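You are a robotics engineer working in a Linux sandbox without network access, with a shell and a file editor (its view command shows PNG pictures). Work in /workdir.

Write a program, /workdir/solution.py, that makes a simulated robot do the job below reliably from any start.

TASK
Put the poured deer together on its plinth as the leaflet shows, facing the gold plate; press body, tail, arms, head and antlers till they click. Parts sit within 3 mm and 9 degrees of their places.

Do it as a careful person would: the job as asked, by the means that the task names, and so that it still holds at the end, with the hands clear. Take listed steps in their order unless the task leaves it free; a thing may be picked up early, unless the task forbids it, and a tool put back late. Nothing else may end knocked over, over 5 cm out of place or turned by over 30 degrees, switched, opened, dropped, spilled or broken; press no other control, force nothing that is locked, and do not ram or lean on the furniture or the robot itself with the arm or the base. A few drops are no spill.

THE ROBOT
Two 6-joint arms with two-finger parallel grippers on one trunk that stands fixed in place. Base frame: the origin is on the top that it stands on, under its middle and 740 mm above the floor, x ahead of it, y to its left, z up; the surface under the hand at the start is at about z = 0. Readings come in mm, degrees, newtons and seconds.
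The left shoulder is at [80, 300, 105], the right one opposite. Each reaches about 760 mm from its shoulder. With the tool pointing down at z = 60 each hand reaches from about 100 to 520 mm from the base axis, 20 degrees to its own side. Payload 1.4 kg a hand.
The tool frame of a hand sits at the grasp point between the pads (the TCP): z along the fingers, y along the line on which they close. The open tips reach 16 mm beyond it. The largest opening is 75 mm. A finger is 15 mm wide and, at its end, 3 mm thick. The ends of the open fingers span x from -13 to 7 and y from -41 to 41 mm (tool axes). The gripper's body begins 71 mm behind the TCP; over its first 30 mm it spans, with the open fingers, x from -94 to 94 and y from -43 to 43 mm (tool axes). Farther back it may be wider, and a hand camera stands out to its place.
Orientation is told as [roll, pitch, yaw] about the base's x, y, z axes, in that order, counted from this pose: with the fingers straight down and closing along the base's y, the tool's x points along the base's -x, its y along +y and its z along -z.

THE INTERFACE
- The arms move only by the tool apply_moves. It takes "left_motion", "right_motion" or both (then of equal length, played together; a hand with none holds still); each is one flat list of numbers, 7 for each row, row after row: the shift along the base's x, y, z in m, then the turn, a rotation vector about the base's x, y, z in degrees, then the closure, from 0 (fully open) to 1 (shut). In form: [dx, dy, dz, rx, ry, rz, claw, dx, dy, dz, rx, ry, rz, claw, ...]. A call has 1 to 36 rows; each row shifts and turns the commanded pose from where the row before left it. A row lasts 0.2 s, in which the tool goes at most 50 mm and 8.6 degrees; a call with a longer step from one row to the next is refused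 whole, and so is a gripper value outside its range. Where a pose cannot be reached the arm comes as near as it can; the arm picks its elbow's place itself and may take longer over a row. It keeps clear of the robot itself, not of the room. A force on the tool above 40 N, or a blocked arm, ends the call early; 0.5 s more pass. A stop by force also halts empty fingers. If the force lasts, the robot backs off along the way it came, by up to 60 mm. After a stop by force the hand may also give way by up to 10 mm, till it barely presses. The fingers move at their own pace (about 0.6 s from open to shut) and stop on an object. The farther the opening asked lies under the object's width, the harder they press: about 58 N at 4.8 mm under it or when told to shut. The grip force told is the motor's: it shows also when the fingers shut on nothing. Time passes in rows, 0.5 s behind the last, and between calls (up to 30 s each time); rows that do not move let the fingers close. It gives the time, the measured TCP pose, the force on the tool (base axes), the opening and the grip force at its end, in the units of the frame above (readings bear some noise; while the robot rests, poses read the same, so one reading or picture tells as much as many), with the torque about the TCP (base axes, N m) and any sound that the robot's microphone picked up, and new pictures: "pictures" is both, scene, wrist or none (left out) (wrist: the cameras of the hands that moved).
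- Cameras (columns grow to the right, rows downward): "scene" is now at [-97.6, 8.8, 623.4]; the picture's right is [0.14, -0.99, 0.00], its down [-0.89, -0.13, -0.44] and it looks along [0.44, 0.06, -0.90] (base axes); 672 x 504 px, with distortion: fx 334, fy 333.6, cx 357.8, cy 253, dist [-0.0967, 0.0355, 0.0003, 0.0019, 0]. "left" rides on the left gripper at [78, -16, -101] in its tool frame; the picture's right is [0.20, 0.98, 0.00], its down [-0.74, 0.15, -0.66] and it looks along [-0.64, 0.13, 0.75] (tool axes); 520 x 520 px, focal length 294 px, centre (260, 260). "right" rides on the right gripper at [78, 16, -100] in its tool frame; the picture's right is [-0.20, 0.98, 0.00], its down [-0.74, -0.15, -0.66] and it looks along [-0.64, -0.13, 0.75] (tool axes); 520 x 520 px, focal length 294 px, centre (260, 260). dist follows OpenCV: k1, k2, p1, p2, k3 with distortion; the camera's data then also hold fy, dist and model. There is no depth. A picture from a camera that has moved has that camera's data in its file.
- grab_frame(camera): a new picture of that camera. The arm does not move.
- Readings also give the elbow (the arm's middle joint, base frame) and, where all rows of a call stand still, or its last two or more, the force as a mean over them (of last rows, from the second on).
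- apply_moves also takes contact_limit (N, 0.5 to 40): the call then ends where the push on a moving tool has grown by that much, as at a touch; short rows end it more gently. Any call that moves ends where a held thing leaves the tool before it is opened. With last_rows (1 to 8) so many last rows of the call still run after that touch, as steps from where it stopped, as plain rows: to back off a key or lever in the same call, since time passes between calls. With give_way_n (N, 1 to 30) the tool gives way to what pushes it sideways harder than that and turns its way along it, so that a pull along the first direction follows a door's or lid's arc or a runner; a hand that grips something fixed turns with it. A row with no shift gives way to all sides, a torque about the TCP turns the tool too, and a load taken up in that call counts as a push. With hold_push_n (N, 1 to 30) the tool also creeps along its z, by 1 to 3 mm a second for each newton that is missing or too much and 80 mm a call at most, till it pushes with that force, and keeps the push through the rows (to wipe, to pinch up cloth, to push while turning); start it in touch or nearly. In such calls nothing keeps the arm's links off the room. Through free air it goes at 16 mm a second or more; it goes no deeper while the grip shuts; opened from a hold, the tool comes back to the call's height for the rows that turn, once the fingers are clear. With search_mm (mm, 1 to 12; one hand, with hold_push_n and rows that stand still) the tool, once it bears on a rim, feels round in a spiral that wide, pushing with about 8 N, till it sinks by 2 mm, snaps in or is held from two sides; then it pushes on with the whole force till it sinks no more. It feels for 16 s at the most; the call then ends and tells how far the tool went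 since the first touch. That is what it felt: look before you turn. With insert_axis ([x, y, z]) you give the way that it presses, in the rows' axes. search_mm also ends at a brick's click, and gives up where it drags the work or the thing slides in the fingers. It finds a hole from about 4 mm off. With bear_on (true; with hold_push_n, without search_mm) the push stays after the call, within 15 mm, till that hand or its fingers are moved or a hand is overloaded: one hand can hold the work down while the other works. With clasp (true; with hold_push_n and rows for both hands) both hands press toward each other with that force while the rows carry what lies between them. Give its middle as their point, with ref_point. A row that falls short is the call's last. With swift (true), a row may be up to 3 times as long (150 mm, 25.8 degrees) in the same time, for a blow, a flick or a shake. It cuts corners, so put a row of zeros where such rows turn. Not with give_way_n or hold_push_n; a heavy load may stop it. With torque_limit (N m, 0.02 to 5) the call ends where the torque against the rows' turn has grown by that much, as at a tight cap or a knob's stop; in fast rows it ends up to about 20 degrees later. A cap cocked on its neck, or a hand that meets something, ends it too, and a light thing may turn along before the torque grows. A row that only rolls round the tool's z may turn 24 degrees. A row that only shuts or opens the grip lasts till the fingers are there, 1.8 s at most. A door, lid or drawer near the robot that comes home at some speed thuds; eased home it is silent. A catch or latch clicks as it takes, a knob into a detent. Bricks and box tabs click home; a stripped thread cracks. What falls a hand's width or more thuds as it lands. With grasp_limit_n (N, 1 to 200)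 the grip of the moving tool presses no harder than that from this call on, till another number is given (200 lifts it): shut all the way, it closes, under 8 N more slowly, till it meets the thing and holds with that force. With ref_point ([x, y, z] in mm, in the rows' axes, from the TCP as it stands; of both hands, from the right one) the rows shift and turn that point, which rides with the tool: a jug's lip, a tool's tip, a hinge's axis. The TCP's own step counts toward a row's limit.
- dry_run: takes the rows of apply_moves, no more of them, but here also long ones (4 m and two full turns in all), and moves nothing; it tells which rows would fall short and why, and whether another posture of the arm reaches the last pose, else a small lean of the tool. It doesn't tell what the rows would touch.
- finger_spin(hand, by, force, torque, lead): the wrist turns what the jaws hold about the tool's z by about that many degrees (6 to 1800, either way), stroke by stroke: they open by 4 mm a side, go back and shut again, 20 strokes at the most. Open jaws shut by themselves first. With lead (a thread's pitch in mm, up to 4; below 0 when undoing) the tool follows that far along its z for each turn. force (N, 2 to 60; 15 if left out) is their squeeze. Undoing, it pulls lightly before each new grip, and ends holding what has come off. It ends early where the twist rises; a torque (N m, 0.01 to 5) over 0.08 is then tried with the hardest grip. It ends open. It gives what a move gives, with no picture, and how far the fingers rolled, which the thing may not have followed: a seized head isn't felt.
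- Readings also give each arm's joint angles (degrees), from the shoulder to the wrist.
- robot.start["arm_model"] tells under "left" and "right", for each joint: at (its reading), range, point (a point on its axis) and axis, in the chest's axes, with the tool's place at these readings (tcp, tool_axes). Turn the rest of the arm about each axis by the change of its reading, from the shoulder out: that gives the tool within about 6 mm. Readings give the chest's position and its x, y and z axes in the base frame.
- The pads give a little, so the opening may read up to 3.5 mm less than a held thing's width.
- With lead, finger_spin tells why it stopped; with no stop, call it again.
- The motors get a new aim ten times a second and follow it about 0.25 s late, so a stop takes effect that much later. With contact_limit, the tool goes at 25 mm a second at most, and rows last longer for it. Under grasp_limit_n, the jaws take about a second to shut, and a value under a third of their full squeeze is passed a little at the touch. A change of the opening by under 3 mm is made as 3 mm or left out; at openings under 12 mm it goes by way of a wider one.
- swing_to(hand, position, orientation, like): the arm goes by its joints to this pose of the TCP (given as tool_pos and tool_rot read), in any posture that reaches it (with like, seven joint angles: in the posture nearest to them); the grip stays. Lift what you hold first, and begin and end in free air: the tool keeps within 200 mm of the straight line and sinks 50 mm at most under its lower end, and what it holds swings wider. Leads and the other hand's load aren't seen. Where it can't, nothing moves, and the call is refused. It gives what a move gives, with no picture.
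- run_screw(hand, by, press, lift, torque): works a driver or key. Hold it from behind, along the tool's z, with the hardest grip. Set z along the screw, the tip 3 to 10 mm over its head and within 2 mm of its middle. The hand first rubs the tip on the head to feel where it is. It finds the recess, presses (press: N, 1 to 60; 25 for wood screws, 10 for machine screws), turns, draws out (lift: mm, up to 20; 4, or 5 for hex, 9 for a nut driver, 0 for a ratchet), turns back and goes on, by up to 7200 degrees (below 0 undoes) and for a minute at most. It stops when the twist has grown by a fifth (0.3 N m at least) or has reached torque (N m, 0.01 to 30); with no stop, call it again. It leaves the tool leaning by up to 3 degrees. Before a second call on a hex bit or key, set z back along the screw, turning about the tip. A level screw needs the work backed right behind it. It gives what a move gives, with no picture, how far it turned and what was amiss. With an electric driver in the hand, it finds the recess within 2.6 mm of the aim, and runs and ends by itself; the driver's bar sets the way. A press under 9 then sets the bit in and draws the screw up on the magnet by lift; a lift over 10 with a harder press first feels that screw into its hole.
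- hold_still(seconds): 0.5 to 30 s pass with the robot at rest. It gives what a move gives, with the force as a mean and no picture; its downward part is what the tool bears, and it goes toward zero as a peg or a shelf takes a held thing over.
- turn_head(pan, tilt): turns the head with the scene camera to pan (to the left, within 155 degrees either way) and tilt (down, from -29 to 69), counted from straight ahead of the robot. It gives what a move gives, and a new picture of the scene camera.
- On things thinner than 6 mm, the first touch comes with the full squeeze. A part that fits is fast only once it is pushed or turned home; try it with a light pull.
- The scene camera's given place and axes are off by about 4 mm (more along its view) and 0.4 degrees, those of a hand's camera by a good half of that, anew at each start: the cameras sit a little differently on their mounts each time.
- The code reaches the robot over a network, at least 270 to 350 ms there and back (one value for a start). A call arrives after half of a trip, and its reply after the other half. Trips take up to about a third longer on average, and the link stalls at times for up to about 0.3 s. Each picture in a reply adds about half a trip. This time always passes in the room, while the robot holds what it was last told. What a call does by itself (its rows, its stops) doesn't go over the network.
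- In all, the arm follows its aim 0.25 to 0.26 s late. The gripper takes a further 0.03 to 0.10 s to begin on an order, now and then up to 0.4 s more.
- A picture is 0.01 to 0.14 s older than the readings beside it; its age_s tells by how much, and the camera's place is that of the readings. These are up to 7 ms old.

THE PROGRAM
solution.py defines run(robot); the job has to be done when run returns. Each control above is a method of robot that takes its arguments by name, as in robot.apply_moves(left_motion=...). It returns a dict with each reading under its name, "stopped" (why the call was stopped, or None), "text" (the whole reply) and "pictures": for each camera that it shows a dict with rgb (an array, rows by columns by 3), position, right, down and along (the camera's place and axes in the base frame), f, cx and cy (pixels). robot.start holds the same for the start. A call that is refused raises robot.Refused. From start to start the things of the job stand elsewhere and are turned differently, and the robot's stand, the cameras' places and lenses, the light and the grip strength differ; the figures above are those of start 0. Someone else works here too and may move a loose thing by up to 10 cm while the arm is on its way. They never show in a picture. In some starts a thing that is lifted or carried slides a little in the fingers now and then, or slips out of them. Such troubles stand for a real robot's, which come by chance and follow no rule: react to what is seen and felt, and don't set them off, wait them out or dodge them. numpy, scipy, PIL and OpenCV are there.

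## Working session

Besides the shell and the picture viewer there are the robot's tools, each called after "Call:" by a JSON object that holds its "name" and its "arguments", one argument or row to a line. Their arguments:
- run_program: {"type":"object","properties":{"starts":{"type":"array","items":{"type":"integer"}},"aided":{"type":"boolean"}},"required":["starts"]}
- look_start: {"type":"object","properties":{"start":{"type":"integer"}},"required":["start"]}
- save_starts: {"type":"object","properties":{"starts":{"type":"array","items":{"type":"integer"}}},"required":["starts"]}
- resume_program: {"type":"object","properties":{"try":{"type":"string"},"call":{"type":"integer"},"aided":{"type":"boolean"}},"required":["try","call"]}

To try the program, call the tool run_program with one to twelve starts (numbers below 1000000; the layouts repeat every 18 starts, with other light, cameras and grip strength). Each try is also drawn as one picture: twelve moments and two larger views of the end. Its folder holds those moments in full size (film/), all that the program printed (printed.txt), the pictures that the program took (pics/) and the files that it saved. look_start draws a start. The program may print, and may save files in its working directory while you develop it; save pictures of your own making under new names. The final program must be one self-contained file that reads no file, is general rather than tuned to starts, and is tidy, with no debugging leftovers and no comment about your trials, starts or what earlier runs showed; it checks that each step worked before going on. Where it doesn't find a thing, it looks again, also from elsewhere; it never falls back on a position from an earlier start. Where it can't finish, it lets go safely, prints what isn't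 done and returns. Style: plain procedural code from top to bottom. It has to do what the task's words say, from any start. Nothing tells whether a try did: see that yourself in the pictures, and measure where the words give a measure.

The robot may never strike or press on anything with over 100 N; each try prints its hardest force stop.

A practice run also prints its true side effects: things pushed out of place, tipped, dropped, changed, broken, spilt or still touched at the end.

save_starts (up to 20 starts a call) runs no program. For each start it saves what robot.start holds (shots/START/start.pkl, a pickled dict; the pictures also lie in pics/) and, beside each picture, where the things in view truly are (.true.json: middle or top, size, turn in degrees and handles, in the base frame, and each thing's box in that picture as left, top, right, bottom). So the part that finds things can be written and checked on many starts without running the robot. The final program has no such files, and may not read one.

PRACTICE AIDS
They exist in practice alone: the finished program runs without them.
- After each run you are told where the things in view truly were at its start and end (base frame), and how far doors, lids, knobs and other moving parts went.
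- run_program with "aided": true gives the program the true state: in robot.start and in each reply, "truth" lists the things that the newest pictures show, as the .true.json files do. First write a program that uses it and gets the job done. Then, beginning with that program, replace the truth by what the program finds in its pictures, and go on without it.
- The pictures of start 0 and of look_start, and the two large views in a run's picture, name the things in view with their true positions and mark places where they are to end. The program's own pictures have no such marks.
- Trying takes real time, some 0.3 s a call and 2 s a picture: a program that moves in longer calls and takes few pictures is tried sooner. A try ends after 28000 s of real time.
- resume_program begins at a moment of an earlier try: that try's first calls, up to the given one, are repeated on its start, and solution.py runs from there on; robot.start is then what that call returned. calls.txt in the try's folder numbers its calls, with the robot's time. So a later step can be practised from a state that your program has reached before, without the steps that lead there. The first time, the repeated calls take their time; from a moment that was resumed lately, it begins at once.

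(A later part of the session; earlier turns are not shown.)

```bash
cd /workdir && cat src/50_room.py src/52_finding.py
```

```text
# ---------------------------------------------------------------- keeping clear

BOOTH = (790, 670)


def distance_field(shape):
    """A grid of distances from a shape, below zero inside it."""
    step = max(2.0, np.ptp(shape["corners"], axis=0).max() / 70)
    low, high = shape["corners"].min(0) - 14, shape["corners"].max(0) + 14 + step
    grid = np.stack(np.meshgrid(*[np.arange(a, b, step) for a, b in zip(low, high)], indexing="ij"), -1).astype(np.float32)
    values = np.full(grid.shape[:3], np.inf, np.float32)
    for piece in shape["pieces"]:
        if piece["planes"] is not None:
            planes = piece["planes"].astype(np.float32)
            for layer, points in zip(values, grid):
                np.minimum(layer, (points @ planes[:, :3].T + planes[:, 3]).max(-1), out=layer)
    return {"low": low, "high": grid[-1, -1, -1], "step": step, "values": values}


FIELDS = {name: distance_field(shape) for name, shape in {**SHAPES, "finger": FINGERS[1], "wrist": WRIST}.items()}


def distance_to(name, local):
    """How far points [n, 3] in a shape's own frame are from it."""
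    field = FIELDS[name]
    inside = np.clip(local, field["low"], field["high"])
    near = map_coordinates(field["values"], ((inside - field["low"]) / field["step"]).T, order=1, mode="nearest")
    return np.where(near > 0, np.hypot(near, np.linalg.norm(local - inside, axis=1)), near)


def carried(T, balls):
    """Balls [m, 4] or [n, m, 4] as the poses T[n] place them."""
    centres = balls[..., :3] @ T[:, :3, :3].transpose(0, 2, 1) + T[:, None, :3, 3]
    return np.concatenate([centres, np.broadcast_to(balls[..., 3:], centres.shape[:2] + (1,))], -1)


def link_balls(hand, q):
    shoulder, elbow, forearm_end, wrist = np.moveaxis(arm_points(hand, q)[0], 1, 0)
    knuckle = elbow + 60 * (about(2, -SIDE[hand] * q[:, 0]) @ about(1, q[:, 1] + q[:, 2] - 90))[..., 2]
    chain = [(shoulder + (elbow - shoulder) * t, 46) for t in (0.3, 0.55, 0.8)] + [(elbow, 55), (knuckle, 55)]
    chain += [(knuckle + (forearm_end - knuckle) * t, 46) for t in (0.25, 0.5, 0.75, 1)]
    return np.stack([np.c_[centre, np.full(len(q), radius)] for centre, radius in chain], 1)


def arm_balls(hand, q, width):
    """Balls [n, m, 4] that fill an arm at the joint angles q[n], with one opening or one for each."""
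    shut = hand_balls(hand, 0)
    balls = shut + np.reshape(width, (-1, 1, 1)) * (hand_balls(hand, 1) - shut)
    balls = np.concatenate([carried(tool_at(hand, q), balls), link_balls(hand, q)], 1)
    return carried(base_error(hand, arm_error(hand))[None], balls.reshape(-1, 4)).reshape(balls.shape)


def gaps_to_things(balls, poses, far=25.0):
    """For each set of balls, the least gap to the table, the booth's walls and the things at poses; far at most."""
    centres, radii = balls[..., :3].reshape(-1, 3), balls[..., 3].ravel()
    gaps = np.minimum(np.minimum.reduce([centres[:, 2], BOOTH[0] - centres[:, 0], BOOTH[1] - np.abs(centres[:, 1])]) - radii, far)
    for name, pose in poses.items():
        corners = apply(pose, SHAPES[name]["corners"])
        low, high = corners.min(0) - far, corners.max(0) + far
        near = np.flatnonzero(centres[:, 2] - radii < high[2])
        near = near[((centres[near] + radii[near, None] > low) & (centres[near] - radii[near, None] < high)).all(1)]
        if len(near):
            gaps[near] = np.minimum(gaps[near], distance_to(name, apply(inverse(pose), centres[near])) - radii[near])
    return gaps.reshape(balls.shape[:2]).min(1)


def gaps_to_fixtures(hand, balls):
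    """The least gap to the head's leaning pole and the arms' feet, less the margin that the robot keeps at most."""
    x, y, z, radius = np.moveaxis(balls, -1, 0)
    gaps = np.hypot(x + z / 4, y) - np.where(z < 50, 64, 50)
    for foot in HANDS:
        ahead, aside = np.abs(x - arm_base(foot)[0]), np.abs(y - arm_base(foot)[1])
        column = np.sqrt(ahead ** 2 + aside ** 2 + np.maximum(z - 105, 0) ** 2) - (55 if foot == hand else 70)
        plate = np.sqrt(sum(np.maximum(off, 0) ** 2 for off in (ahead - 35, aside - 100, z - 20))) - 34
        gaps = np.minimum(gaps, np.where((radius > 50) & (foot == hand), np.inf, np.minimum(column, plate)))
    return (gaps - radius).min(1)


def gaps_to_hand(balls, width):
    """For each set of balls, given in a tool's frame, the least gap to that hand."""
    x, y, z, radius = np.moveaxis(balls, -1, 0)
    beside = np.stack([x, np.abs(y) - np.reshape(width, (-1, 1)) / 2, z], -1)
    gaps = np.minimum(distance_to("finger", beside.reshape(-1, 3)), distance_to("wrist", balls[..., :3].reshape(-1, 3)) - 6)
    return (gaps.reshape(x.shape) - radius).min(1)


def gaps_to_links(balls, hand, q):
    """For each set of balls, the least gap to the links of an arm at the joint angles q[n] or q[1], less a safe margin."""
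    return np.min([(np.linalg.norm(balls[..., :3] - link[:, None, :3], axis=-1) - balls[..., 3] - link[:, 3:]).min(1)
                   for link in np.moveaxis(link_balls(hand, q), 1, 0)], axis=0) - 14


def gaps_to_arm(balls, hand, q, width):
    """For each set of balls, the least gap to an arm at the joint angles q[n] or q[1]."""
    T = base_error(hand, arm_error(hand)) @ tool_at(hand, q)
    return np.minimum(gaps_to_hand(carried(np.linalg.inv(T), balls), width), gaps_to_links(balls, hand, q))


def padded(balls):
    """The balls with a margin that grows with their size."""
    return np.concatenate([balls[..., :3], balls[..., 3:] + 0.25 * np.minimum(balls[..., 3:], 20)], -1)


def joints_now(hand):
    return joints_at(hand, pose_of(hand))


def balls_now(hand):
    return arm_balls(hand, joints_now(hand)[None], hands[hand]["width"])[0]


def held_by(hand):
    return next((name for name in things if things[name]["on"] == hand), None)


def free_gaps(hand, q, width):
    """At each of the joint angles q[n], the least gap between the arm with its load and all else, as things stand."""
    balls, load = padded(arm_balls(hand, q, width)), held_by(hand)
    if load:
        points = apply(things[load]["pose"], skin(load)[::max(len(skin(load)) // 150, 1)])
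        T = base_error(hand, arm_error(hand)) @ tool_at(hand, q)
        balls = np.concatenate([balls, carried(T, np.c_[points, np.full(len(points), 0.5)])], 1)
    return np.minimum.reduce([gaps_to_things(balls, poses_without(load)), gaps_to_fixtures(hand, balls),
                              gaps_to_arm(balls, other(hand), joints_now(other(hand))[None], hands[other(hand)]["width"])])
# ---------------------------------------------------------------- finding things

LOOK_ALIKE = {"gold": ("orange", "brass"), "orange": ("gold", "brass", "wood"), "pink": ("red",), "red": ("pink",),
              "teal": ("blue", "green"), "green": ("teal",), "purple": ("blue", "pink"), "blue": ("purple",), "white": ("steel",)}
EDGE_WORTH = 4  # how many mm of the right colour beside an outline an edge along it is worth


def paint(image, view, points, value, origin=(0, 0)):
    """Fill the outline of those of the points, given in the camera's frame, that lie before it."""
    points = points[points[:, 2] > 10]
    if len(points) > 2:
        hull = cv2.convexHull((project(view, points) - origin).astype(np.float32))
        outward = hull - hull.mean(0)
        hull -= 0.5 * outward / np.maximum(np.linalg.norm(outward, axis=-1, keepdims=True), 1)
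        cv2.fillConvexPoly(image, np.round(hull * 8).astype(np.int32), value, shift=3)


def open_pixels(view, covers):
    """1 where neither the robot nor one of the covers (thing, piece) is in the picture, else 0."""
    back, taken = inverse(view["pose"]), np.zeros(view["rgb"].shape[:2], np.uint8)
    poses = poses_without()
    for name, piece in covers:
        paint(taken, view, apply(back @ poses[name], SHAPES[name]["corners"][piece["index"]]), 1)
    for hand in HANDS:
        for shape, _, T in fingers_of(hand):
            corners = apply(back @ pose_of(hand) @ T, shape["corners"])
            for piece in shape["pieces"]:
                paint(taken, view, corners[piece["index"]], 1)
        for *centre, radius in np.vstack([balls_now(hand)[ON_FINGERS:], (*arm_base(hand), 50)]):
            centre = apply(back, centre)
            if centre[2] > 1.5 * radius and np.hypot(*centre[:2]) < 1.6 * centre[2]:
                size = radius * view["focal"][0] / centre[2]
                cv2.circle(taken, tuple(np.round(project(view, centre)).astype(int).tolist()), int(size), 1, -1)
    return 1.0 - cv2.dilate(taken, np.ones((3, 3), np.uint8)).astype(np.float32)


def pieces_without(*names):
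    return [(name, piece) for name in things if name not in names for piece in SHAPES[name]["pieces"]]


def has_fallen(name):
    return things.get(name, {}).get("fallen", False)


def pixels_per_mm(view, point):
    return view["focal"][0] / max(apply(inverse(view["pose"]), point)[2], 80)


def whiteness(view, reach):
    """How much each pixel is part of a colourless patch that ends, all round and within reach pixels, at an edge toward darker."""
    down, right = np.gradient(np.log(cv2.GaussianBlur(view["rgb"].min(2) + 0.1, (0, 0), 1.2)))
    reach, ends = int(reach), []
    for x, y, _ in ring(0, 1, n=12):
        ray = cv2.line(np.zeros((2 * reach + 1,) * 2, np.uint8), (reach, reach), (round(reach * (1 + x)), round(reach * (1 + y))), 1)
        ends.append(cv2.dilate(np.clip(-(x * right + y * down) / 0.016 - 0.5, 0, 1), ray))
    enclosed = np.clip(2 * np.sort(ends, axis=0)[:4].mean(0) - 0.5, 0, 1)
    return enclosed * likeness(1.4 * view["rgb"] / view["rgb"].max(2, keepdims=True), "white") * (view["rgb"].max(2) > 0.5)


def edge_directions(image, faint):
    """Two pictures that tell the direction of an image's edges, whichever side is the brighter, and fade out at faint slopes."""
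    down, right = np.gradient(np.atleast_3d(cv2.GaussianBlur(image, (0, 0), 1.0)), axis=(0, 1))
    doubled = ((right + 1j * down) ** 2).mean(2)
    doubled /= np.abs(doubled) + faint ** 2
    return np.dstack([doubled.real, doubled.imag]).astype(np.float32)


def evidence_for(view, name, ground=None):
    """For each colour of a thing, how far each pixel speaks for it (up to 0.5) or against it. Other things but the ground hide it.

    For a fallen part, only what is new in the head's picture counts, and in a hand's picture its "edges" count too.
    """
    covers, main = pieces_without(name, ground), colour_of(name)
    free = open_pixels(view, covers)
    colours = dict.fromkeys(piece["colour"] for piece in SHAPES[name]["pieces"] if piece["colour"] != "steel")
    likes = {colour: likeness(view["rgb"], colour or main) for colour in colours}
    if "white" in likes:
        eye = view["pose"][:3, 3]
        distance = min(np.linalg.norm(eye - pose_of(name if name in things else None)[:3, 3]), max(1.2 * eye[2], 260))
        likes["white"] = whiteness(view, 26 * view["focal"][0] / distance)
    if has_fallen(name):
        likes[main] = likes[main] * view.get("changed", 1)
    evidence = {colour: free * (like - 0.5) * (1 if colour else -1) for colour, like in likes.items()}
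    if has_fallen(name):
        unmistakable = open_pixels(view, [cover for cover in covers if cover[1]["colour"] in (None, main, *LOOK_ALIKE.get(main, ()))])
        evidence[main] += (1 - free) * unmistakable * np.maximum(likes[main] - 0.5, 0)
    if (has_fallen(name) or main == "white") and "changed" not in view:
        evidence["edges"] = free[..., None] * edge_directions(np.log(view["rgb"]), 0.02)
    return {colour: image.astype(np.float32) for colour, image in evidence.items()}


def colour_fit(view, evidence, name, pose, radius):
    """How well a thing at pose explains the picture's colours when shifted by up to radius pixels: gain, area, shift."""
    shape, T = SHAPES[name], inverse(view["pose"]) @ pose
    corners = apply(T, shape["corners"])
    pixels = project(view, corners)
    low, high = np.floor(pixels.min(0)).astype(int) - 2, np.ceil(pixels.max(0)).astype(int) + 3
    size = np.array(view["rgb"].shape[1::-1])
    if corners[:, 2].min() < 20 or (high < 0).any() or (low > size).any() or (high - low).max() > 700:
        return -np.inf, 1, np.zeros(2)
    colours, eye = [colour for colour in evidence if colour != "edges"], inverse(T)[:3, 3]
    labels = np.zeros((high - low)[::-1], np.uint8)
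    main = [piece for piece in shape["pieces"] if piece["colour"] == colours[0]]
    under, over = [], []
    for piece in shape["pieces"]:
        if piece["colour"] in colours[1:]:
            nearest = shape["corners"][piece["index"][np.argmin(corners[piece["index"], 2])]][None]
            enter, leave = ray_span(main[0]["planes"], eye, nearest)
            (under if enter[0] < min(leave[0], 1 - 2 / np.linalg.norm(eye)) else over).append(piece)
    for piece in under + main + over:
        paint(labels, view, corners[piece["index"]], colours.index(piece["colour"]) + 1, low)
    stencils = {colour: (labels == number + 1).astype(np.float32) for number, colour in enumerate(colours)}
    if "edges" in evidence:
        worth = EDGE_WORTH * view["focal"][0] / T[2, 3]
        stencils["edges"] = np.float32(worth / 2) * edge_directions((labels > 0).astype(np.float32), 0.3)
    gain = 0
    for colour, stencil in stencils.items():
        window = cv2.warpAffine(evidence[colour], np.c_[np.eye(2), radius - low], tuple((high - low + 2 * radius).tolist()))
        gain = gain + cv2.matchTemplate(window, stencil, cv2.TM_CCORR)
    _, best, _, at = cv2.minMaxLoc(gain)
    return best, max((labels > 0).sum(), 1), np.array(at) - radius


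def shifted_to(view, name, pose, pixel):
    """The pose slid along the table until the thing's middle shows at the pixel."""
    middle = middle_of(name, pose)
    return frame(pixel_at_height(view, pixel, middle[2]) - middle) @ pose


def fit_on_table(view, evidence, name, poses, radius):
    """The best of the poses, each slid to where it fits best: gain, area and pose."""
    fits = [(*colour_fit(view, evidence, name, pose, radius), pose) for pose in poses]
    gain, area, shift, pose = max(fits, key=lambda fit: fit[0])
    pixel = project(view, apply(inverse(view["pose"]), middle_of(name, pose)))
    return gain, area, shifted_to(view, name, pose, pixel + shift)


def turned(name, pose, angle):
    middle = middle_of(name, pose)
    return frame(middle) @ standing(0, 0, 0, angle) @ frame(-middle) @ pose


def sightings(view, name):
    """Poses on the table that would explain a patch of the thing's colour, with their merit (0 to 1), best first."""
    evidence, found = evidence_for(view, name), []
    main = evidence[colour_of(name)]
    patches = cv2.morphologyEx((main > 0.05).astype(np.uint8), cv2.MORPH_CLOSE, np.ones((3, 3), np.uint8))
    count, labels, stats, centres = cv2.connectedComponentsWithStats(patches)
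    rests = [rest_pose(name, up) for up in RESTS.get(kind_of(name), [UP])]
    for patch in np.argsort(-stats[1:, cv2.CC_STAT_AREA])[:12] + 1:
        first = shifted_to(view, name, rests[0], centres[patch])
        x, y, _ = middle_of(name, first)
        area = colour_fit(view, evidence, name, first, 0)[1]
        on_table = (-80 if has_fallen(name) else 20) < x < BOOTH[0] and abs(y) < BOOTH[1] and min(np.hypot(x, y), np.hypot(x - 60, abs(y) - 300)) > 70
        if not on_table or not (0.1 if has_fallen(name) else 0.25) < stats[patch, cv2.CC_STAT_AREA] / area < 6:
            continue
        radius, fits = int(0.25 * np.sqrt(area)) + 2, []
        for rest in rests:
            pose = shifted_to(view, name, rest, centres[patch])
            for angles, within in ((range(0, 360, 60), 2 * radius), (range(0, 360, 15), radius), ((0, -4, 4, -8, 8), 3)):
                round_about = kind_of(name) == "leg" and abs(rest[2, 2]) > 0.9
                poses = [pose] if round_about else [turned(name, pose, angle) for angle in angles]
                gain, area, pose = fit_on_table(view, evidence, name, poses, within)
            for length in (30, 30, 30, 12) if name == "rack" else ():
                gain, area, pose = fit_on_table(view, evidence, name, [pose @ standing(x, 0) for x in (0, -length, length)], 4)
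            unusual = rest[2, 2] < 0.99 and kind_of(name) not in PEGGED
            fits.append((gain * (1 - unusual * (0.02 if has_fallen(name) else 0.25)), area, pose))
        gain, area, pose = max(fits, key=lambda fit: fit[0])
        found.append((2 * gain / max(area, (area + stats[patch, cv2.CC_STAT_AREA]) / 2), pose))
    return sorted(found, key=lambda sighting: -sighting[0])


def free_posts(name):
    """The poses in which a part can stand in the posts of the rack that hold no other part."""
    others = np.array([apply(inverse(pose_of("rack")), pose[:3, 3]) for pose in poses_without(name).values()])
    return [pose for pose in post_poses(name) if np.linalg.norm(others - pose[:3, 3], axis=1).min() > 25]


def sighting_on_rack(view, name):
    """The post and turn in the rack that best explain the part's colour, with their merit."""
    evidence, rack = evidence_for(view, name, "rack"), pose_of("rack")
    fits = [(*colour_fit(view, evidence, name, rack @ pose, 2)[:2], pose) for pose in free_posts(name)]
    gain, area, pose = max(fits, key=lambda fit: fit[0])
    return 2 * gain / area, pose


def crossing(views, pixels):
    """The point that lies nearest to the lines of sight through a pixel of each view."""
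    eyes, rays = np.array([(view["pose"][:3, 3], pixel_ray(view, pixel)) for view, pixel in zip(views, pixels)]).transpose(1, 0, 2)
    across = np.eye(3) - rays[:, :, None] * rays[:, None]
    return np.linalg.lstsq(np.vstack(across), np.einsum("nij,nj->ni", across, eyes).ravel(), rcond=None)[0]


def resting_points(name, near):
    """Points on a grid about near at which the middle of a part could lie, on the table or on other things."""
    x, y = np.meshgrid(*[np.arange(-100, 101, 4) + at for at in near[:2]])
    points = np.concatenate([np.c_[x.ravel(), y.ravel(), np.full(x.size, z)] for z in range(4, 240, 4)])
    sizes = np.ptp(SHAPES[name]["corners"], axis=0)
    gaps = gaps_to_things(np.c_[points, np.zeros(len(points))][:, None], poses_without(name), sizes.max())
    return points[(gaps > -12) & (gaps < 0.55 * sizes.max())]


def colour_shares(view, name, points, slack):
    """For each point, how much of a part's colour shows about it, or about a point up to slack mm from it (0 to 1)."""
    scale = pixels_per_mm(view, middle_of(name, pose_of(name)))
    width = np.sort(np.ptp(SHAPES[name]["corners"], axis=0))[:2].mean() * 0.8
    shares = cv2.blur(np.maximum(2 * view["evidence"][colour_of(name)], 0), (int(width * scale) | 1,) * 2)
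    shares = cv2.dilate(shares, np.ones((int(2 * slack * scale) | 1,) * 2, np.uint8))
    return map_coordinates(shares, project(view, apply(inverse(view["pose"]), points))[:, ::-1].T, order=1)


def fit_in_space(views, name, R, middle, reach):
    """How well a part turned by R explains all the views when shifted by up to reach mm: gain (mm^2), R and its middle."""
    pose, gain, pixels = frame(middle, R) @ frame(-middle_of(name, np.eye(4))), 0, []
    for view in views:
        point = apply(inverse(view["pose"]), middle)
        scale = pixels_per_mm(view, middle)
        best, _, shift = colour_fit(view, view["evidence"], name, pose, int(reach * scale) + 1)
        gain += max(best, 0) / scale ** 2
        pixels.append(project(view, point) + shift)
    return gain, R, crossing(views, pixels)


def sightings_in_space(views, name, middle):
    """The poses near the point middle, any way up, that explain several views best and are unlike each other; each with its merit."""
    chance = np.random.default_rng(0)
    turns = [about(2, yaw) @ rest_pose(name, up)[:3, :3] for up in RESTS[kind_of(name)] for yaw in range(0, 360, 15)]
    fits = [fit_in_space(views, name, R, middle, 12) for R in [*turns, *Rotation.random(600, random_state=chance).as_matrix()]]
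    for keep, swing, reach in ((30, 10, 6), (18, 6, 4), (12, 3.5, 2.5), (8, 2, 2)):
        starts, fits = unlike_fits(name, fits)[:keep], []
        for _, R, middle in starts:
            fit = fit_in_space(views, name, R, middle, reach)
            for _ in range(10):
                trial = fit_in_space(views, name, turn(chance.normal(0, swing, 3)) @ fit[1], fit[2], reach)
                fit = max(fit, trial, key=lambda fit: fit[0])
            fits.append(fit)
    fits = unlike_fits(name, fits)[:5]
    return [(gain / (fits[0][0] + 1), frame(middle, R) @ frame(-middle_of(name, np.eye(4)))) for gain, R, middle in fits]


def unlike_fits(name, fits):
    """The fits, best first, without those that are turned much like a better one."""
    kept = []
    for fit in sorted(fits, key=lambda fit: -fit[0])[:150]:
        if not any(lie_alike(name, frame(R=fit[1]), frame(R=better[1])) for better in kept):
            kept.append(fit)
    return kept


def lie_alike(name, a, b):
    step = difference(a, b)
    if kind_of(name) == "leg":
        step[3:] = angle_between(a[:3, 2], b[:3, 2]), 0, 0
    if name == "collar" and a[:3, 2] @ b[:3, 2] < 0:
        step = difference(a, b @ COLLAR_OVER)
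    if name == "rack":
        step[5] = wrapped(2 * step[5]) / 2
    return np.linalg.norm(step[:3]) < 30 and np.linalg.norm(step[3:]) < 25


def bore_vote(view, T):
    """Above 0 if a picture says that the collar, taken to be at T in the camera's frame, is the other way up.

    Only its underside has a chamfer, which widens the bore there.
    """
    eye, rims = inverse(T)[:3, 3], []
    top = eye[2] > 6
    for side, radii in ((0, np.linspace(7.5, 12.5, 51)), (180, np.linspace(18.3, 13.3, 51))):
        points = radii[:, None, None] * about(2, heading(eye) + side + np.arange(-30, 31, 3))[..., 0] + (0, 0, 12 * top)
        rgb = sample(view["rgb"], project(view, apply(T, points)))
        red = np.median(rgb[..., 0] - rgb[..., 1:].mean(-1), axis=1)
        beside, on = red[:8].mean(), red[-8:].mean()
        if on - beside < 0.2 or not 0.5 < abs(unit(eye)[2]) < 0.92:
            return 0
        rims.append(radii[-1] + (radii[0] - radii[-1]) * np.clip((red - beside) / (on - beside), 0, 1).mean())
    return np.clip(sum(rims) - 15.8 - 9.83, -0.4, 0.4) * (1 if top else -1)


def sighting_of_leaflet(view):
    """The pose at which the rim of the leaflet lies best on edges of the picture, and its merit."""
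    grey = np.log(cv2.GaussianBlur(view["rgb"].mean(2), (0, 0), 1.0))
    slopes = np.dstack(np.gradient(grey)[::-1]) * open_pixels(view, pieces_without("leaflet"))[..., None]
    rim = np.vstack([np.linspace(a, b, 14)[1:-1] for a, b in zip(LEAFLET_RIM, np.roll(LEAFLET_RIM, -1, 0))])
    best, steps = np.array([600.0, 0, -90]), (np.arange(-200, 201, 6), np.arange(-480, 481, 6), np.arange(-36, 37, 2))
    for blur in (1.5, 0.5):
        strength = cv2.GaussianBlur(np.clip(np.abs(slopes) / 0.025, 0, 1).astype(np.float32), (0, 0), blur)
        spots, fits = np.array(list(product(best[0] + steps[0], best[1] + steps[1], [0]))), []
        for yaw in best[2] + steps[2]:
            points = apply(inverse(view["pose"]), spots[:, None] + rim @ about(2, yaw).T)
            met = cv2.remap(strength, project(view, points).astype(np.float32), None, cv2.INTER_LINEAR).reshape(len(spots), 4, -1, 2)
            merit = (met[:, ::2, :, 1].mean((1, 2)) + met[:, 1::2, :, 0].mean((1, 2))) / 2
            fits.append((merit.max(), np.r_[spots[merit.argmax(), :2], yaw]))
        merit, best = max(fits, key=lambda fit: fit[0])
        steps = (np.arange(-8, 9, 2), np.arange(-8, 9, 2), np.arange(-2, 2.1, 0.5))
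    return merit, standing(*best[:2], 0, best[2])
```

```bash
cd /workdir && cat src/55_grasps.py src/60_plans.py
```

```text
# ---------------------------------------------------------------- grasps


def fan(*azimuths, lean=0):
    """Closing lines across an axis that leans from z toward x; each is the y axis of a frame."""
    return [about(1, lean) @ about(2, azimuth - 90) for azimuth in azimuths]


# Where a thing may be pinched: the point, the lines along which the fingers may close, and what speaks against that pinch.
ALL_ROUND = fan(*range(0, 180, 15))
PINCHES = {
    "plinth": [((0, 0, 48), fan(0), 0)],
    "leg": [((0, 0, 20), ALL_ROUND, 0)],
    "body": [((0, 0, 55), ALL_ROUND, 0), ((0, 0, 30), fan(90), 0.5)],
    "tail": [((0, 3.8, 11), ALL_ROUND, 0), ((0, 3.8, 11), fan(0, lean=20) + fan(0, lean=-20), 0.5)],
    "arm": [((6.3, 0, 5.5), fan(90), 0), ((6.3, 0, 5.5), fan(78, 102), 1), ((20.6, 0, -12.5), fan(90), 1),
            ((21.8, 0, -17), fan(0, 15, -15, 35, -35, lean=-14.8), 1), ((22.8, 0, -21), fan(0, 15, -15, lean=-14.8), 1.5),
            ((16, 0, -11.5), fan(0, lean=66), 3)],
    "collar": [((0, 0, 7), ALL_ROUND, 0)],
    "head": [((0, 0, 18), [about(0, slant) for slant in (0, 12, -12)], 0), ((0, 0, 18), fan(0), 1),
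             ((0, 0, 23), fan(0, lean=90), 1)],
    "antler": [((3, 0, 17), fan(90), 0), ((0, 0, 7.5), ALL_ROUND, 0.5), ((6, 0, 31), fan(90), 1), ((13, 0, 23.5), fan(90), 2),
               ((0, 0, -5), fan(90), 1.5)],
}
PAD_SPOTS = ((-1, 0, 12), (-2, 0, 6))


@cache
def skin(name, spacing=1.3):
    """Points spread over the surface of a thing."""
    shape, chance, points = SHAPES[name], np.random.default_rng(0), []
    for piece in shape["pieces"]:
        if piece["planes"] is not None:
            corners = shape["corners"][piece["index"]]
            faces = corners[ConvexHull(corners).simplices]
            area = np.linalg.norm(np.cross(faces[:, 1] - faces[:, 0], faces[:, 2] - faces[:, 0]), axis=1) / 2
            chosen = chance.choice(len(faces), int(area.sum() / spacing ** 2), p=area / area.sum())
            points += [corners, np.einsum("nk,nkd->nd", chance.dirichlet((1, 1, 1), len(chosen)), faces[chosen])]
    return np.vstack(points)


def pinch(points):
    """Where the two pads meet a part's skin (tool's frame), and how steeply it slopes there."""
    x, y, z = points.T
    front, back, inner = (np.interp(-z, -FINGER_CUTS[:, 0], column) for column in FINGER_CUTS.T[1:4])
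    inside = np.minimum(np.minimum(FINGER_CUTS[0, 0] - z, front - x), (x - back) * 0.75)
    if (inside > 1.2).sum() < 10 or z.min() < -48:
        return None
    touches, slope = [], 0
    for side in BOTH:
        out = side * y - inner
        touches.append(points[(inside > 0) & (out > out[inside > 0].max() - 0.15)].mean(0))
        slope = max(slope, (out[inside > -1.2].max() - out[inside > 1.2].max()) / 2.4)
    return touches, slope


@cache
def grasps_of(name):
    """Poses of the tool in a part's frame, with the part's width there and a cost."""
    points, found = skin(name), []
    for point, lines, dislike in PINCHES[kind_of(name)]:
        tilts = np.arange(-180, 180, 7.5 if name == "collar" else 15 if len(lines) > 5 else 10)
        for line, tilt, flip, spot in product(lines, tilts, (0, 180), PAD_SPOTS):
            R = line @ about(1, tilt) @ FINGERS_DOWN @ about(2, flip)
            G = frame(point - R @ spot, R)
            met = pinch(apply(inverse(G), points))
            if met is None:
                continue
            (a, b), slope = met
            askew = np.hypot(*(b - a)[::2]) / (b - a)[1]
            if slope < 0.4 and askew < 0.4 and (b - a)[1] < 66 and np.hypot(*((a + b) / 2 - spot)[::2]) < 12:
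                found.append((G @ frame((0, (a + b)[1] / 2, 0)), (b - a)[1], dislike + 4 * slope + 4 * askew))
    return tuple(np.array(column) for column in zip(*found))
# ---------------------------------------------------------------- choosing how to bring a part

BACK_OFF, FINGER_GAP, LIFT, FIRM_PUSH = 28, 3.5, 15, 32
TOLLS = {None: 5.0, "rack": 8.0, "hand": 6.0}
GOOD_ENOUGH = (6.5, 12, 16, 20, 23)  # costs under which no wider search for a plan is worth while


def room_at(hand, q):
    return joint_room(q - arm_error(hand)[ZEROS])


def tightness(room, gap):
    """The cost of working with so many degrees to the joints' stops and so many mm to other things."""
    costs = np.maximum(12 - room, 0) ** 2 / 40 + 4 * np.maximum(3.5 - room, 0)
    costs = costs + np.maximum(4 - gap, 0) ** 2 / 5 + 12 * np.maximum(0.5 - gap, 0)
    return np.where((room > -1) & (gap > -0.8), costs, np.inf)


def crowding(hand, balls):
    """The cost of coming so near to the robot's own parts, the other arm being parked, that it may not go there."""
    balls = np.concatenate([balls[:, :ON_FINGERS:6], balls[:, ON_FINGERS:]], 1)
    gap = np.minimum(gaps_to_fixtures(hand, balls), gaps_to_links(balls, other(hand), PARKED[None]))
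    return np.where(gap > -25, np.maximum(5 - gap, 0) ** 2 / 35, np.inf)


def lift_for(name):
    """How far a part has to be lifted to come free."""
    return MOUTH[kind_of(name)] + 6 if things[name]["on"] in things else LIFT


def stance_costs(hand, name, poses, grasps, widths, lift, wanted=True):
    """What it costs to take or leave a part at each of the poses with each wanted grasp; inf where that can't be done."""
    costs = np.full((len(poses), len(grasps)), np.inf)
    T = np.array(poses)[:, None] @ grasps[None]
    lowest = T[..., 2, 3] + 15 * T[..., 2, 2] - np.abs(T[..., 2, 1]) * (widths / 2 + FINGER_GAP)
    k, g = np.nonzero((T[..., 2, 2] < 0.1) & (lowest > 1) & wanted)
    T = T[k, g]
    q = np.stack([joints_at(hand, S) for S in (T, raised(T, lift), backed(T, BACK_OFF / 2), backed(T, BACK_OFF))], 1)
    room, gap, crowd, around = room_at(hand, q).min(1), np.full(len(T), 25.0), np.zeros(len(T)), poses_without(name)
    for station in range(4):
        left = np.flatnonzero(np.isfinite(tightness(room, gap) + crowd))
        for some in (left[i:i + 2000] for i in range(0, len(left), 2000)):
            balls = padded(arm_balls(hand, q[some, station], widths[g[some]] + 2 * FINGER_GAP * (station != 1)))
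            gap[some] = np.minimum(gap[some], gaps_to_things(balls, around, 8))
            crowd[some] = np.maximum(crowd[some], crowding(hand, balls))
    costs[k, g] = tightness(room, gap) + crowd + (np.degrees(np.arccos(np.clip(-T[:, 2, 2], -1, 1))) / 45) ** 2
    return costs


def pressing_costs(hand, name, grasps):
    """What speaks against pressing a part home with each grasp: an arm that can't bear it, or a pinch far from the peg."""
    q, point = joints_at(hand, pose_of(PLACES[name][0]) @ PLACES[name][1] @ grasps), np.linalg.inv(grasps)[:, :3, 3]
    bent = q + np.clip(0.8 * FIRM_PUSH * push_torques(hand, q, point) / JOINT_SPRINGS, -MOST_LAG, MOST_LAG)
    hindered = crowding(hand, padded(arm_balls(hand, bent, 20))) + np.maximum(3 - room_at(hand, bent), 0) / 2
    aside = np.linalg.norm((grasps @ (-1.5, 0, 9, 1))[:, :2], axis=1)
    return np.maximum(FIRM_PUSH - hardest_push(hand, q, point), 0) / 3 + np.minimum(hindered, 10) + np.maximum(aside - 12, 0)


def final_costs(hand, name, grasps, widths, early=True):
    """The poses on its host in which a part may be let go (early: before it clicks), and what each costs with each grasp."""
    (host, pose), kind = PLACES[name], kind_of(name)
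    poses = [pose @ standing(0, 0, 0, yaw) for yaw in range(0, 360 if kind == "leg" else 1, 15)]
    if early and kind != "leg":
        poses.append(raised(pose, CATCH.get(kind, 2.5)))
    costs = stance_costs(hand, name, [pose_of(host) @ pose for pose in poses], grasps, widths, MOUTH[kind] + 6)
    if kind in CATCH:
        possible = np.flatnonzero(np.isfinite(costs[0]))
        costs[0, possible] += pressing_costs(hand, name, grasps[possible]) if len(possible) else 0
    if kind != "leg":
        costs[1:] += 2.5
    return poses, costs


def free_spots(name):
    """Clear spots on the table: one between the arms and one before each."""
    grid = np.array(list(product(range(150, 440, 15), range(-390, 400, 15), [20])), float)
    gaps = np.min([distance_to(thing, apply(inverse(pose), grid)) for thing, pose in poses_without(name).items()], axis=0)
    gaps = np.minimum(gaps, np.hypot(grid[:, 0] - 60, np.abs(grid[:, 1]) - 300) - 70)
    needed = np.abs(SHAPES[name]["corners"][:, :2]).max() + 15
    spots = [np.argmax(np.minimum(gaps, needed + 50) - 0.25 * np.linalg.norm(grid[:, :2] - wish, axis=1))
             for wish in ((240, 0), (300, 200), (300, -200))]
    return [grid[i, :2] for i in dict.fromkeys(spots) if gaps[i] > needed]


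def waiting_poses(name):
    """Where a part can be put down for a new grasp: pairs of a carrier and a pose on it."""
    rests = [rest_pose(name, up) for up in {"arm": RESTS["arm"], "antler": RESTS["antler"], "tail": []}.get(kind_of(name), [UP])]
    poses = [(None, standing(*spot, 0, yaw) @ rest) for rest in rests for spot in free_spots(name) for yaw in range(0, 360, 20 * len(rests))]
    if kind_of(name) in PEGGED:
        poses += [("rack", pose) for pose in free_posts(name)]
    return poses


def passing_costs(giver, grasps, widths, giving, taking):
    """What it costs to pass a part from each of the grasps giving to each of the grasps taking, as far as the hands go."""
    costs = np.full((len(giving), len(taking)), np.inf)
    between = np.linalg.inv(grasps[giving])[:, None] @ grasps[taking][None]
    a, b = np.nonzero(between[..., 2, 2] < 0.5)
    shut = padded(hand_balls(other(giver), 0))
    spread = hand_balls(other(giver), 1) - hand_balls(other(giver), 0)
    gap = np.full(len(a), 25.0)
    for giver_back, taker_back in ((0, 0), (0, 14), (14, 0)):
        left = np.flatnonzero(gap > 1.5)
        for some in (left[i:i + 2000] for i in range(0, len(left), 2000)):
            T = raised(backed(between[a[some], b[some]], taker_back), giver_back)
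            balls = shut + (widths[taking[b[some]], None, None] + 2 * FINGER_GAP * (giver_back == 0)) * spread
            gap[some] = np.minimum(gap[some], gaps_to_hand(carried(T, balls), widths[giving[a[some]]] + 2 * FINGER_GAP * (giver_back > 0)))
    costs[a, b] = np.where(gap > 1.5, tightness(90, gap - 1), np.inf)
    return costs


@cache
def meeting_candidates():
    chance, T = np.random.default_rng(0), np.tile(np.eye(4), (20000, 1, 1))
    T[:, :3, :3] = Rotation.random(len(T), random_state=chance).as_matrix()
    T[:, :3, 3] = chance.uniform((170, -200, 70), (480, 200, 300), (len(T), 3))
    return T


def meeting_pose(name, giver, holds, widths):
    """A pose of the part at which both hands can work freely; holds and widths are the giver's, then the taker's."""
    poses, room = meeting_candidates(), np.full(len(meeting_candidates()), 25.0)
    pair = list(zip((giver, other(giver)), holds, widths))
    for (hand, grasp, _), back in product(pair, (0, 45)):
        room = np.minimum(room, room_at(hand, joints_at(hand, backed(poses @ grasp, back))))
        poses, room = poses[room > 6], room[room > 6]
    poses, room = poses[:600], room[:600]
    if not len(poses):
        return None
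    gap, around = np.full(len(poses), 30.0), poses_without(name)
    for (hand, grasp, width), (partner, its_grasp, its_width) in (pair, pair[::-1]):
        for back in (0, 45):
            balls = padded(arm_balls(hand, joints_at(hand, backed(poses @ grasp, back)), width + 2 * FINGER_GAP))
            apart = gaps_to_arm(balls[:, -12:], partner, joints_at(partner, poses @ its_grasp), its_width)
            gap = np.minimum.reduce([gap, gaps_to_things(balls, around, 30), gaps_to_fixtures(hand, balls), apart + 10])
    over = np.min([np.linalg.norm(poses[:, :2, 3] - pose[:2, 3], axis=1) for pose in around.values()], axis=0)
    costs = np.where(gap > 12, -room / 8 - gap / 12 + poses[:, 2, 3] / 120 - np.minimum(over, 90) / 90, np.inf)
    return poses[costs.argmin()] if np.isfinite(costs.min()) else None


def cheapest(costs, count):
    order = np.argsort(costs)[:count]
    return order[np.isfinite(costs[order])]


def shunning_costs(hand, grasps, shunned):
    """Grasps that are like those of plans that failed cost more."""
    turns = [np.linalg.norm((grasps - plan["grasp"])[:, :3, :3], axis=(1, 2)) for plan in shunned if plan["hand"] == hand]
    return sum(4.0 * np.exp(-(turned_by / 0.7) ** 2) for turned_by in turns)


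def misfit(name, pose=None):
    """How far a part is from its place: mm aside, mm too high, and degrees."""
    pose = pose_of(name) if pose is None else pose
    step = difference(pose, pose_of(PLACES[name][0]) @ PLACES[name][1])
    angle = angle_between(pose[:3, 2], UP) if kind_of(name) == "leg" else np.linalg.norm(step[3:])
    return np.hypot(*step[:2]), step[2], angle


def sits_in_place(name):
    """Tells whether a part is so far in its place that it would stay there, at its catch if it has one."""
    if PLACES[name][0] not in things:
        return False
    aside, high, angle = misfit(name)
    return aside < 3 and -3 < high < CATCH.get(kind_of(name), 2) + 2.6 and angle < 15


def plan_press(name, shunned):
    """The best hand and grasp for pressing home a part that stands in its place."""
    grasps, widths, dislike = grasps_of(name)
    costs = np.array([stance_costs(hand, name, [pose_of(name)], grasps, widths, -misfit(name)[1])[0] + dislike
                      + 2 * pressing_costs(hand, name, grasps) + shunning_costs(hand, grasps, shunned) for hand in HANDS])
    side, number = np.unravel_index(costs.argmin(), costs.shape)
    if np.isfinite(costs.min()):
        return {"hand": HANDS[side], "grasp": grasps[number], "width": widths[number], "cost": costs.min()}
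    return None


@lru_cache(maxsize=2)
def passing_table(name, giver):
    """What passing a part costs, by the taker's grasp and the giver's, as far as worked out. The last grasp is the held one."""
    return np.full((len(grasps_of(name)[0]) + 1,) * 2, np.nan, np.float32)


def fill_passing_table(name, giver, grasps, widths, giving, taking):
    table = passing_table(name, giver)
    giving = giving[np.isnan(table[np.ix_(taking, giving)]).any(0)]
    for some in (giving[i:i + 200] for i in range(0, len(giving), 200)):
        cells = np.ix_(taking, some)
        table[cells] = np.fmax(table[cells], passing_costs(giver, grasps, widths, some, taking).T)


def move_costs(ends, stays, tolls, passes, dislike):
    """For each hand, move and grasp: what it costs to bring the part home by way of that move.

    The moves are, in this order: to the ends of the way, to the stops on it, and into each grasp of the other hand.
    Also gives what the rest costs for a hand that takes a grasp.
    """
    costs = ends
    for _ in range(5):
        ahead = {hand: costs[hand].min(0) + dislike[hand] for hand in HANDS}
        after = np.min([(stays[hand] + ahead[hand]).min(1) for hand in HANDS], axis=0) + tolls
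        passed = {hand: passes[hand] + (ahead[other(hand)][:, None] + TOLLS["hand"]).astype(np.float32) for hand in HANDS}
        costs = {hand: np.vstack([ends[hand], stays[hand] + after[:, None], np.fmin(passed[hand], np.inf)], dtype=np.float32) for hand in HANDS}
    return costs, {hand: costs[hand].min(0) + dislike[hand] for hand in HANDS}


def best_start(costs):
    """The hand and the number of the grasp that cost least."""
    hand = min(HANDS, key=lambda hand: costs[hand].min())
    return hand, costs[hand].argmin()


def plan_carry(name, shunned):
    """The cheapest way to bring a part to its place. Gives its first carry: hand, grasp, and where the part goes next."""
    grasps, widths, dislike = grasps_of(name)
    holder, stops = things[name]["on"], waiting_poses(name)
    grasps, widths = np.concatenate([grasps, [inverse(things[name]["pose"])]]), np.r_[widths, things[name].get("width", 0)]
    dislike = {hand: np.r_[dislike, np.inf] + shunning_costs(hand, grasps, shunned) for hand in HANDS}
    start, ends, stays, passes = {}, {}, {}, {}
    for hand in HANDS:
        if holder in HANDS:
            start[hand] = np.r_[np.full(len(grasps) - 1, np.inf), 0 if hand == holder else np.inf]
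        else:
            start[hand] = stance_costs(hand, name, [pose_of(name)], grasps, widths, lift_for(name))[0] + dislike[hand]
        finals, ends[hand] = final_costs(hand, name, grasps, widths)
        ends[hand] += shunning_costs(hand, grasps, shunned)
        stays[hand], passes[hand] = np.full((len(stops), len(grasps)), np.inf), passing_table(name, hand)
        passes[hand][:, -1] = np.nan
    moves = [(PLACES[name][0], pose) for pose in finals] + stops
    tolls, depth, plan = np.array([TOLLS[on] for on, _ in stops]), 0, None

    for _ in range(40):
        costs, ahead = move_costs(ends, stays, tolls, passes, dislike)
        totals = {hand: start[hand] + costs[hand].min(0) for hand in HANDS}
        least = min(total.min() for total in totals.values())
        if depth < len(GOOD_ENOUGH) and least > GOOD_ENOUGH[depth]:
            for hand in HANDS:
                if depth < 2:
                    wanted = np.isfinite(start[hand]) | np.isfinite(ahead[hand]) | (depth > 0)
                    stays[hand] = stance_costs(hand, name, [pose_of(on) @ pose for on, pose in stops], grasps, widths, LIFT, wanted)
                if depth > 0:
                    takers = cheapest(ahead[other(hand)], 40 if depth < 3 else 300)
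                    fill_passing_table(name, hand, grasps, widths, np.arange(len(grasps) - 1), takers)
                fill_passing_table(name, hand, grasps, widths, cheapest(start[hand], 80), cheapest(ahead[other(hand)], 400))
            depth += 1
            continue
        if not np.isfinite(least):
            break
        (hand, number), way = best_start(totals), []
        while len(way) < 6:
            move = costs[hand][:, number].argmin()
            way.append({"hand": hand, "grasp": grasps[number], "width": widths[number], "cost": least})
            if move < len(moves):
                way[-1].update(to=moves[move][0], pose=moves[move][1])
                if move < len(finals):
                    return way[0]
                hand, number = best_start({each: stays[each][move - len(finals)] + ahead[each] for each in HANDS})
                continue
            pair = [number, move - len(moves)]
            meeting = meeting_pose(name, hand, grasps[pair], widths[pair])
            if meeting is None:
                alike = [np.linalg.norm((grasps - grasps[g])[:, :3, :3], axis=(1, 2)) < 0.35 for g in pair]
                passes[hand][np.ix_(alike[1], alike[0])] = np.inf
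                break
            hand, number = other(hand), pair[1]
            way[-1].update(to=hand, pose=meeting, hold=grasps[number], span=widths[number])
    return None


def assembly_cost(plinth):
    """What it would cost to bring home the parts that are hard to reach, with the plinth at that pose."""
    as_they_are, cost = dict(things), 0
    things["plinth"] = {"on": None, "pose": plinth}
    for name, (host, pose) in PLACES.items():
        if kind_of(name) in CATCH:
            grasps, widths, dislike = grasps_of(name)
            cost += min(20, *((final_costs(hand, name, grasps, widths, early=False)[1] + dislike).min() for hand in HANDS))
        things[name] = {"on": host, "pose": pose}
    things.clear()
    things.update(as_they_are)
    return cost


def plan_plinth():
    """Where the arms can hardly build on the plinth as it stands: a carry that shifts and turns it a little. Else None."""
    grasps, widths, _ = grasps_of("plinth")
    start, around = pose_of("plinth"), poses_without("plinth")
    rim = np.c_[ring(8, 53), np.zeros(48)]
    least_gap = min(gaps_to_things(carried(start[None], rim + (0, 0, 22, 0)), around, 30)[0], 20)
    taking = {hand: stance_costs(hand, "plinth", [start], grasps, widths, LIFT)[0] for hand in HANDS}
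    best, least = None, assembly_cost(start) - 6
    for angle, yaw in product(range(0, 360, 45), (-22, 0, 22)) if least > 8 else ():
        pose = frame(about(2, angle) @ (38, 0, 0)) @ start @ standing(0, 0, 0, yaw)
        if gaps_to_things(carried(pose[None], rim + (0, 0, 22, 0)), around, 30)[0] < least_gap:
            continue
        costs = np.array([taking[hand] + stance_costs(hand, "plinth", [pose], grasps, widths, LIFT)[0] for hand in HANDS])
        cost = assembly_cost(pose) + costs.min() / 2 if np.isfinite(costs.min()) else np.inf
        if cost < least:
            side, number = np.unravel_index(costs.argmin(), costs.shape)
            best, least = {"hand": HANDS[side], "grasp": grasps[number], "width": widths[number], "to": None, "pose": pose}, cost
    return best
```

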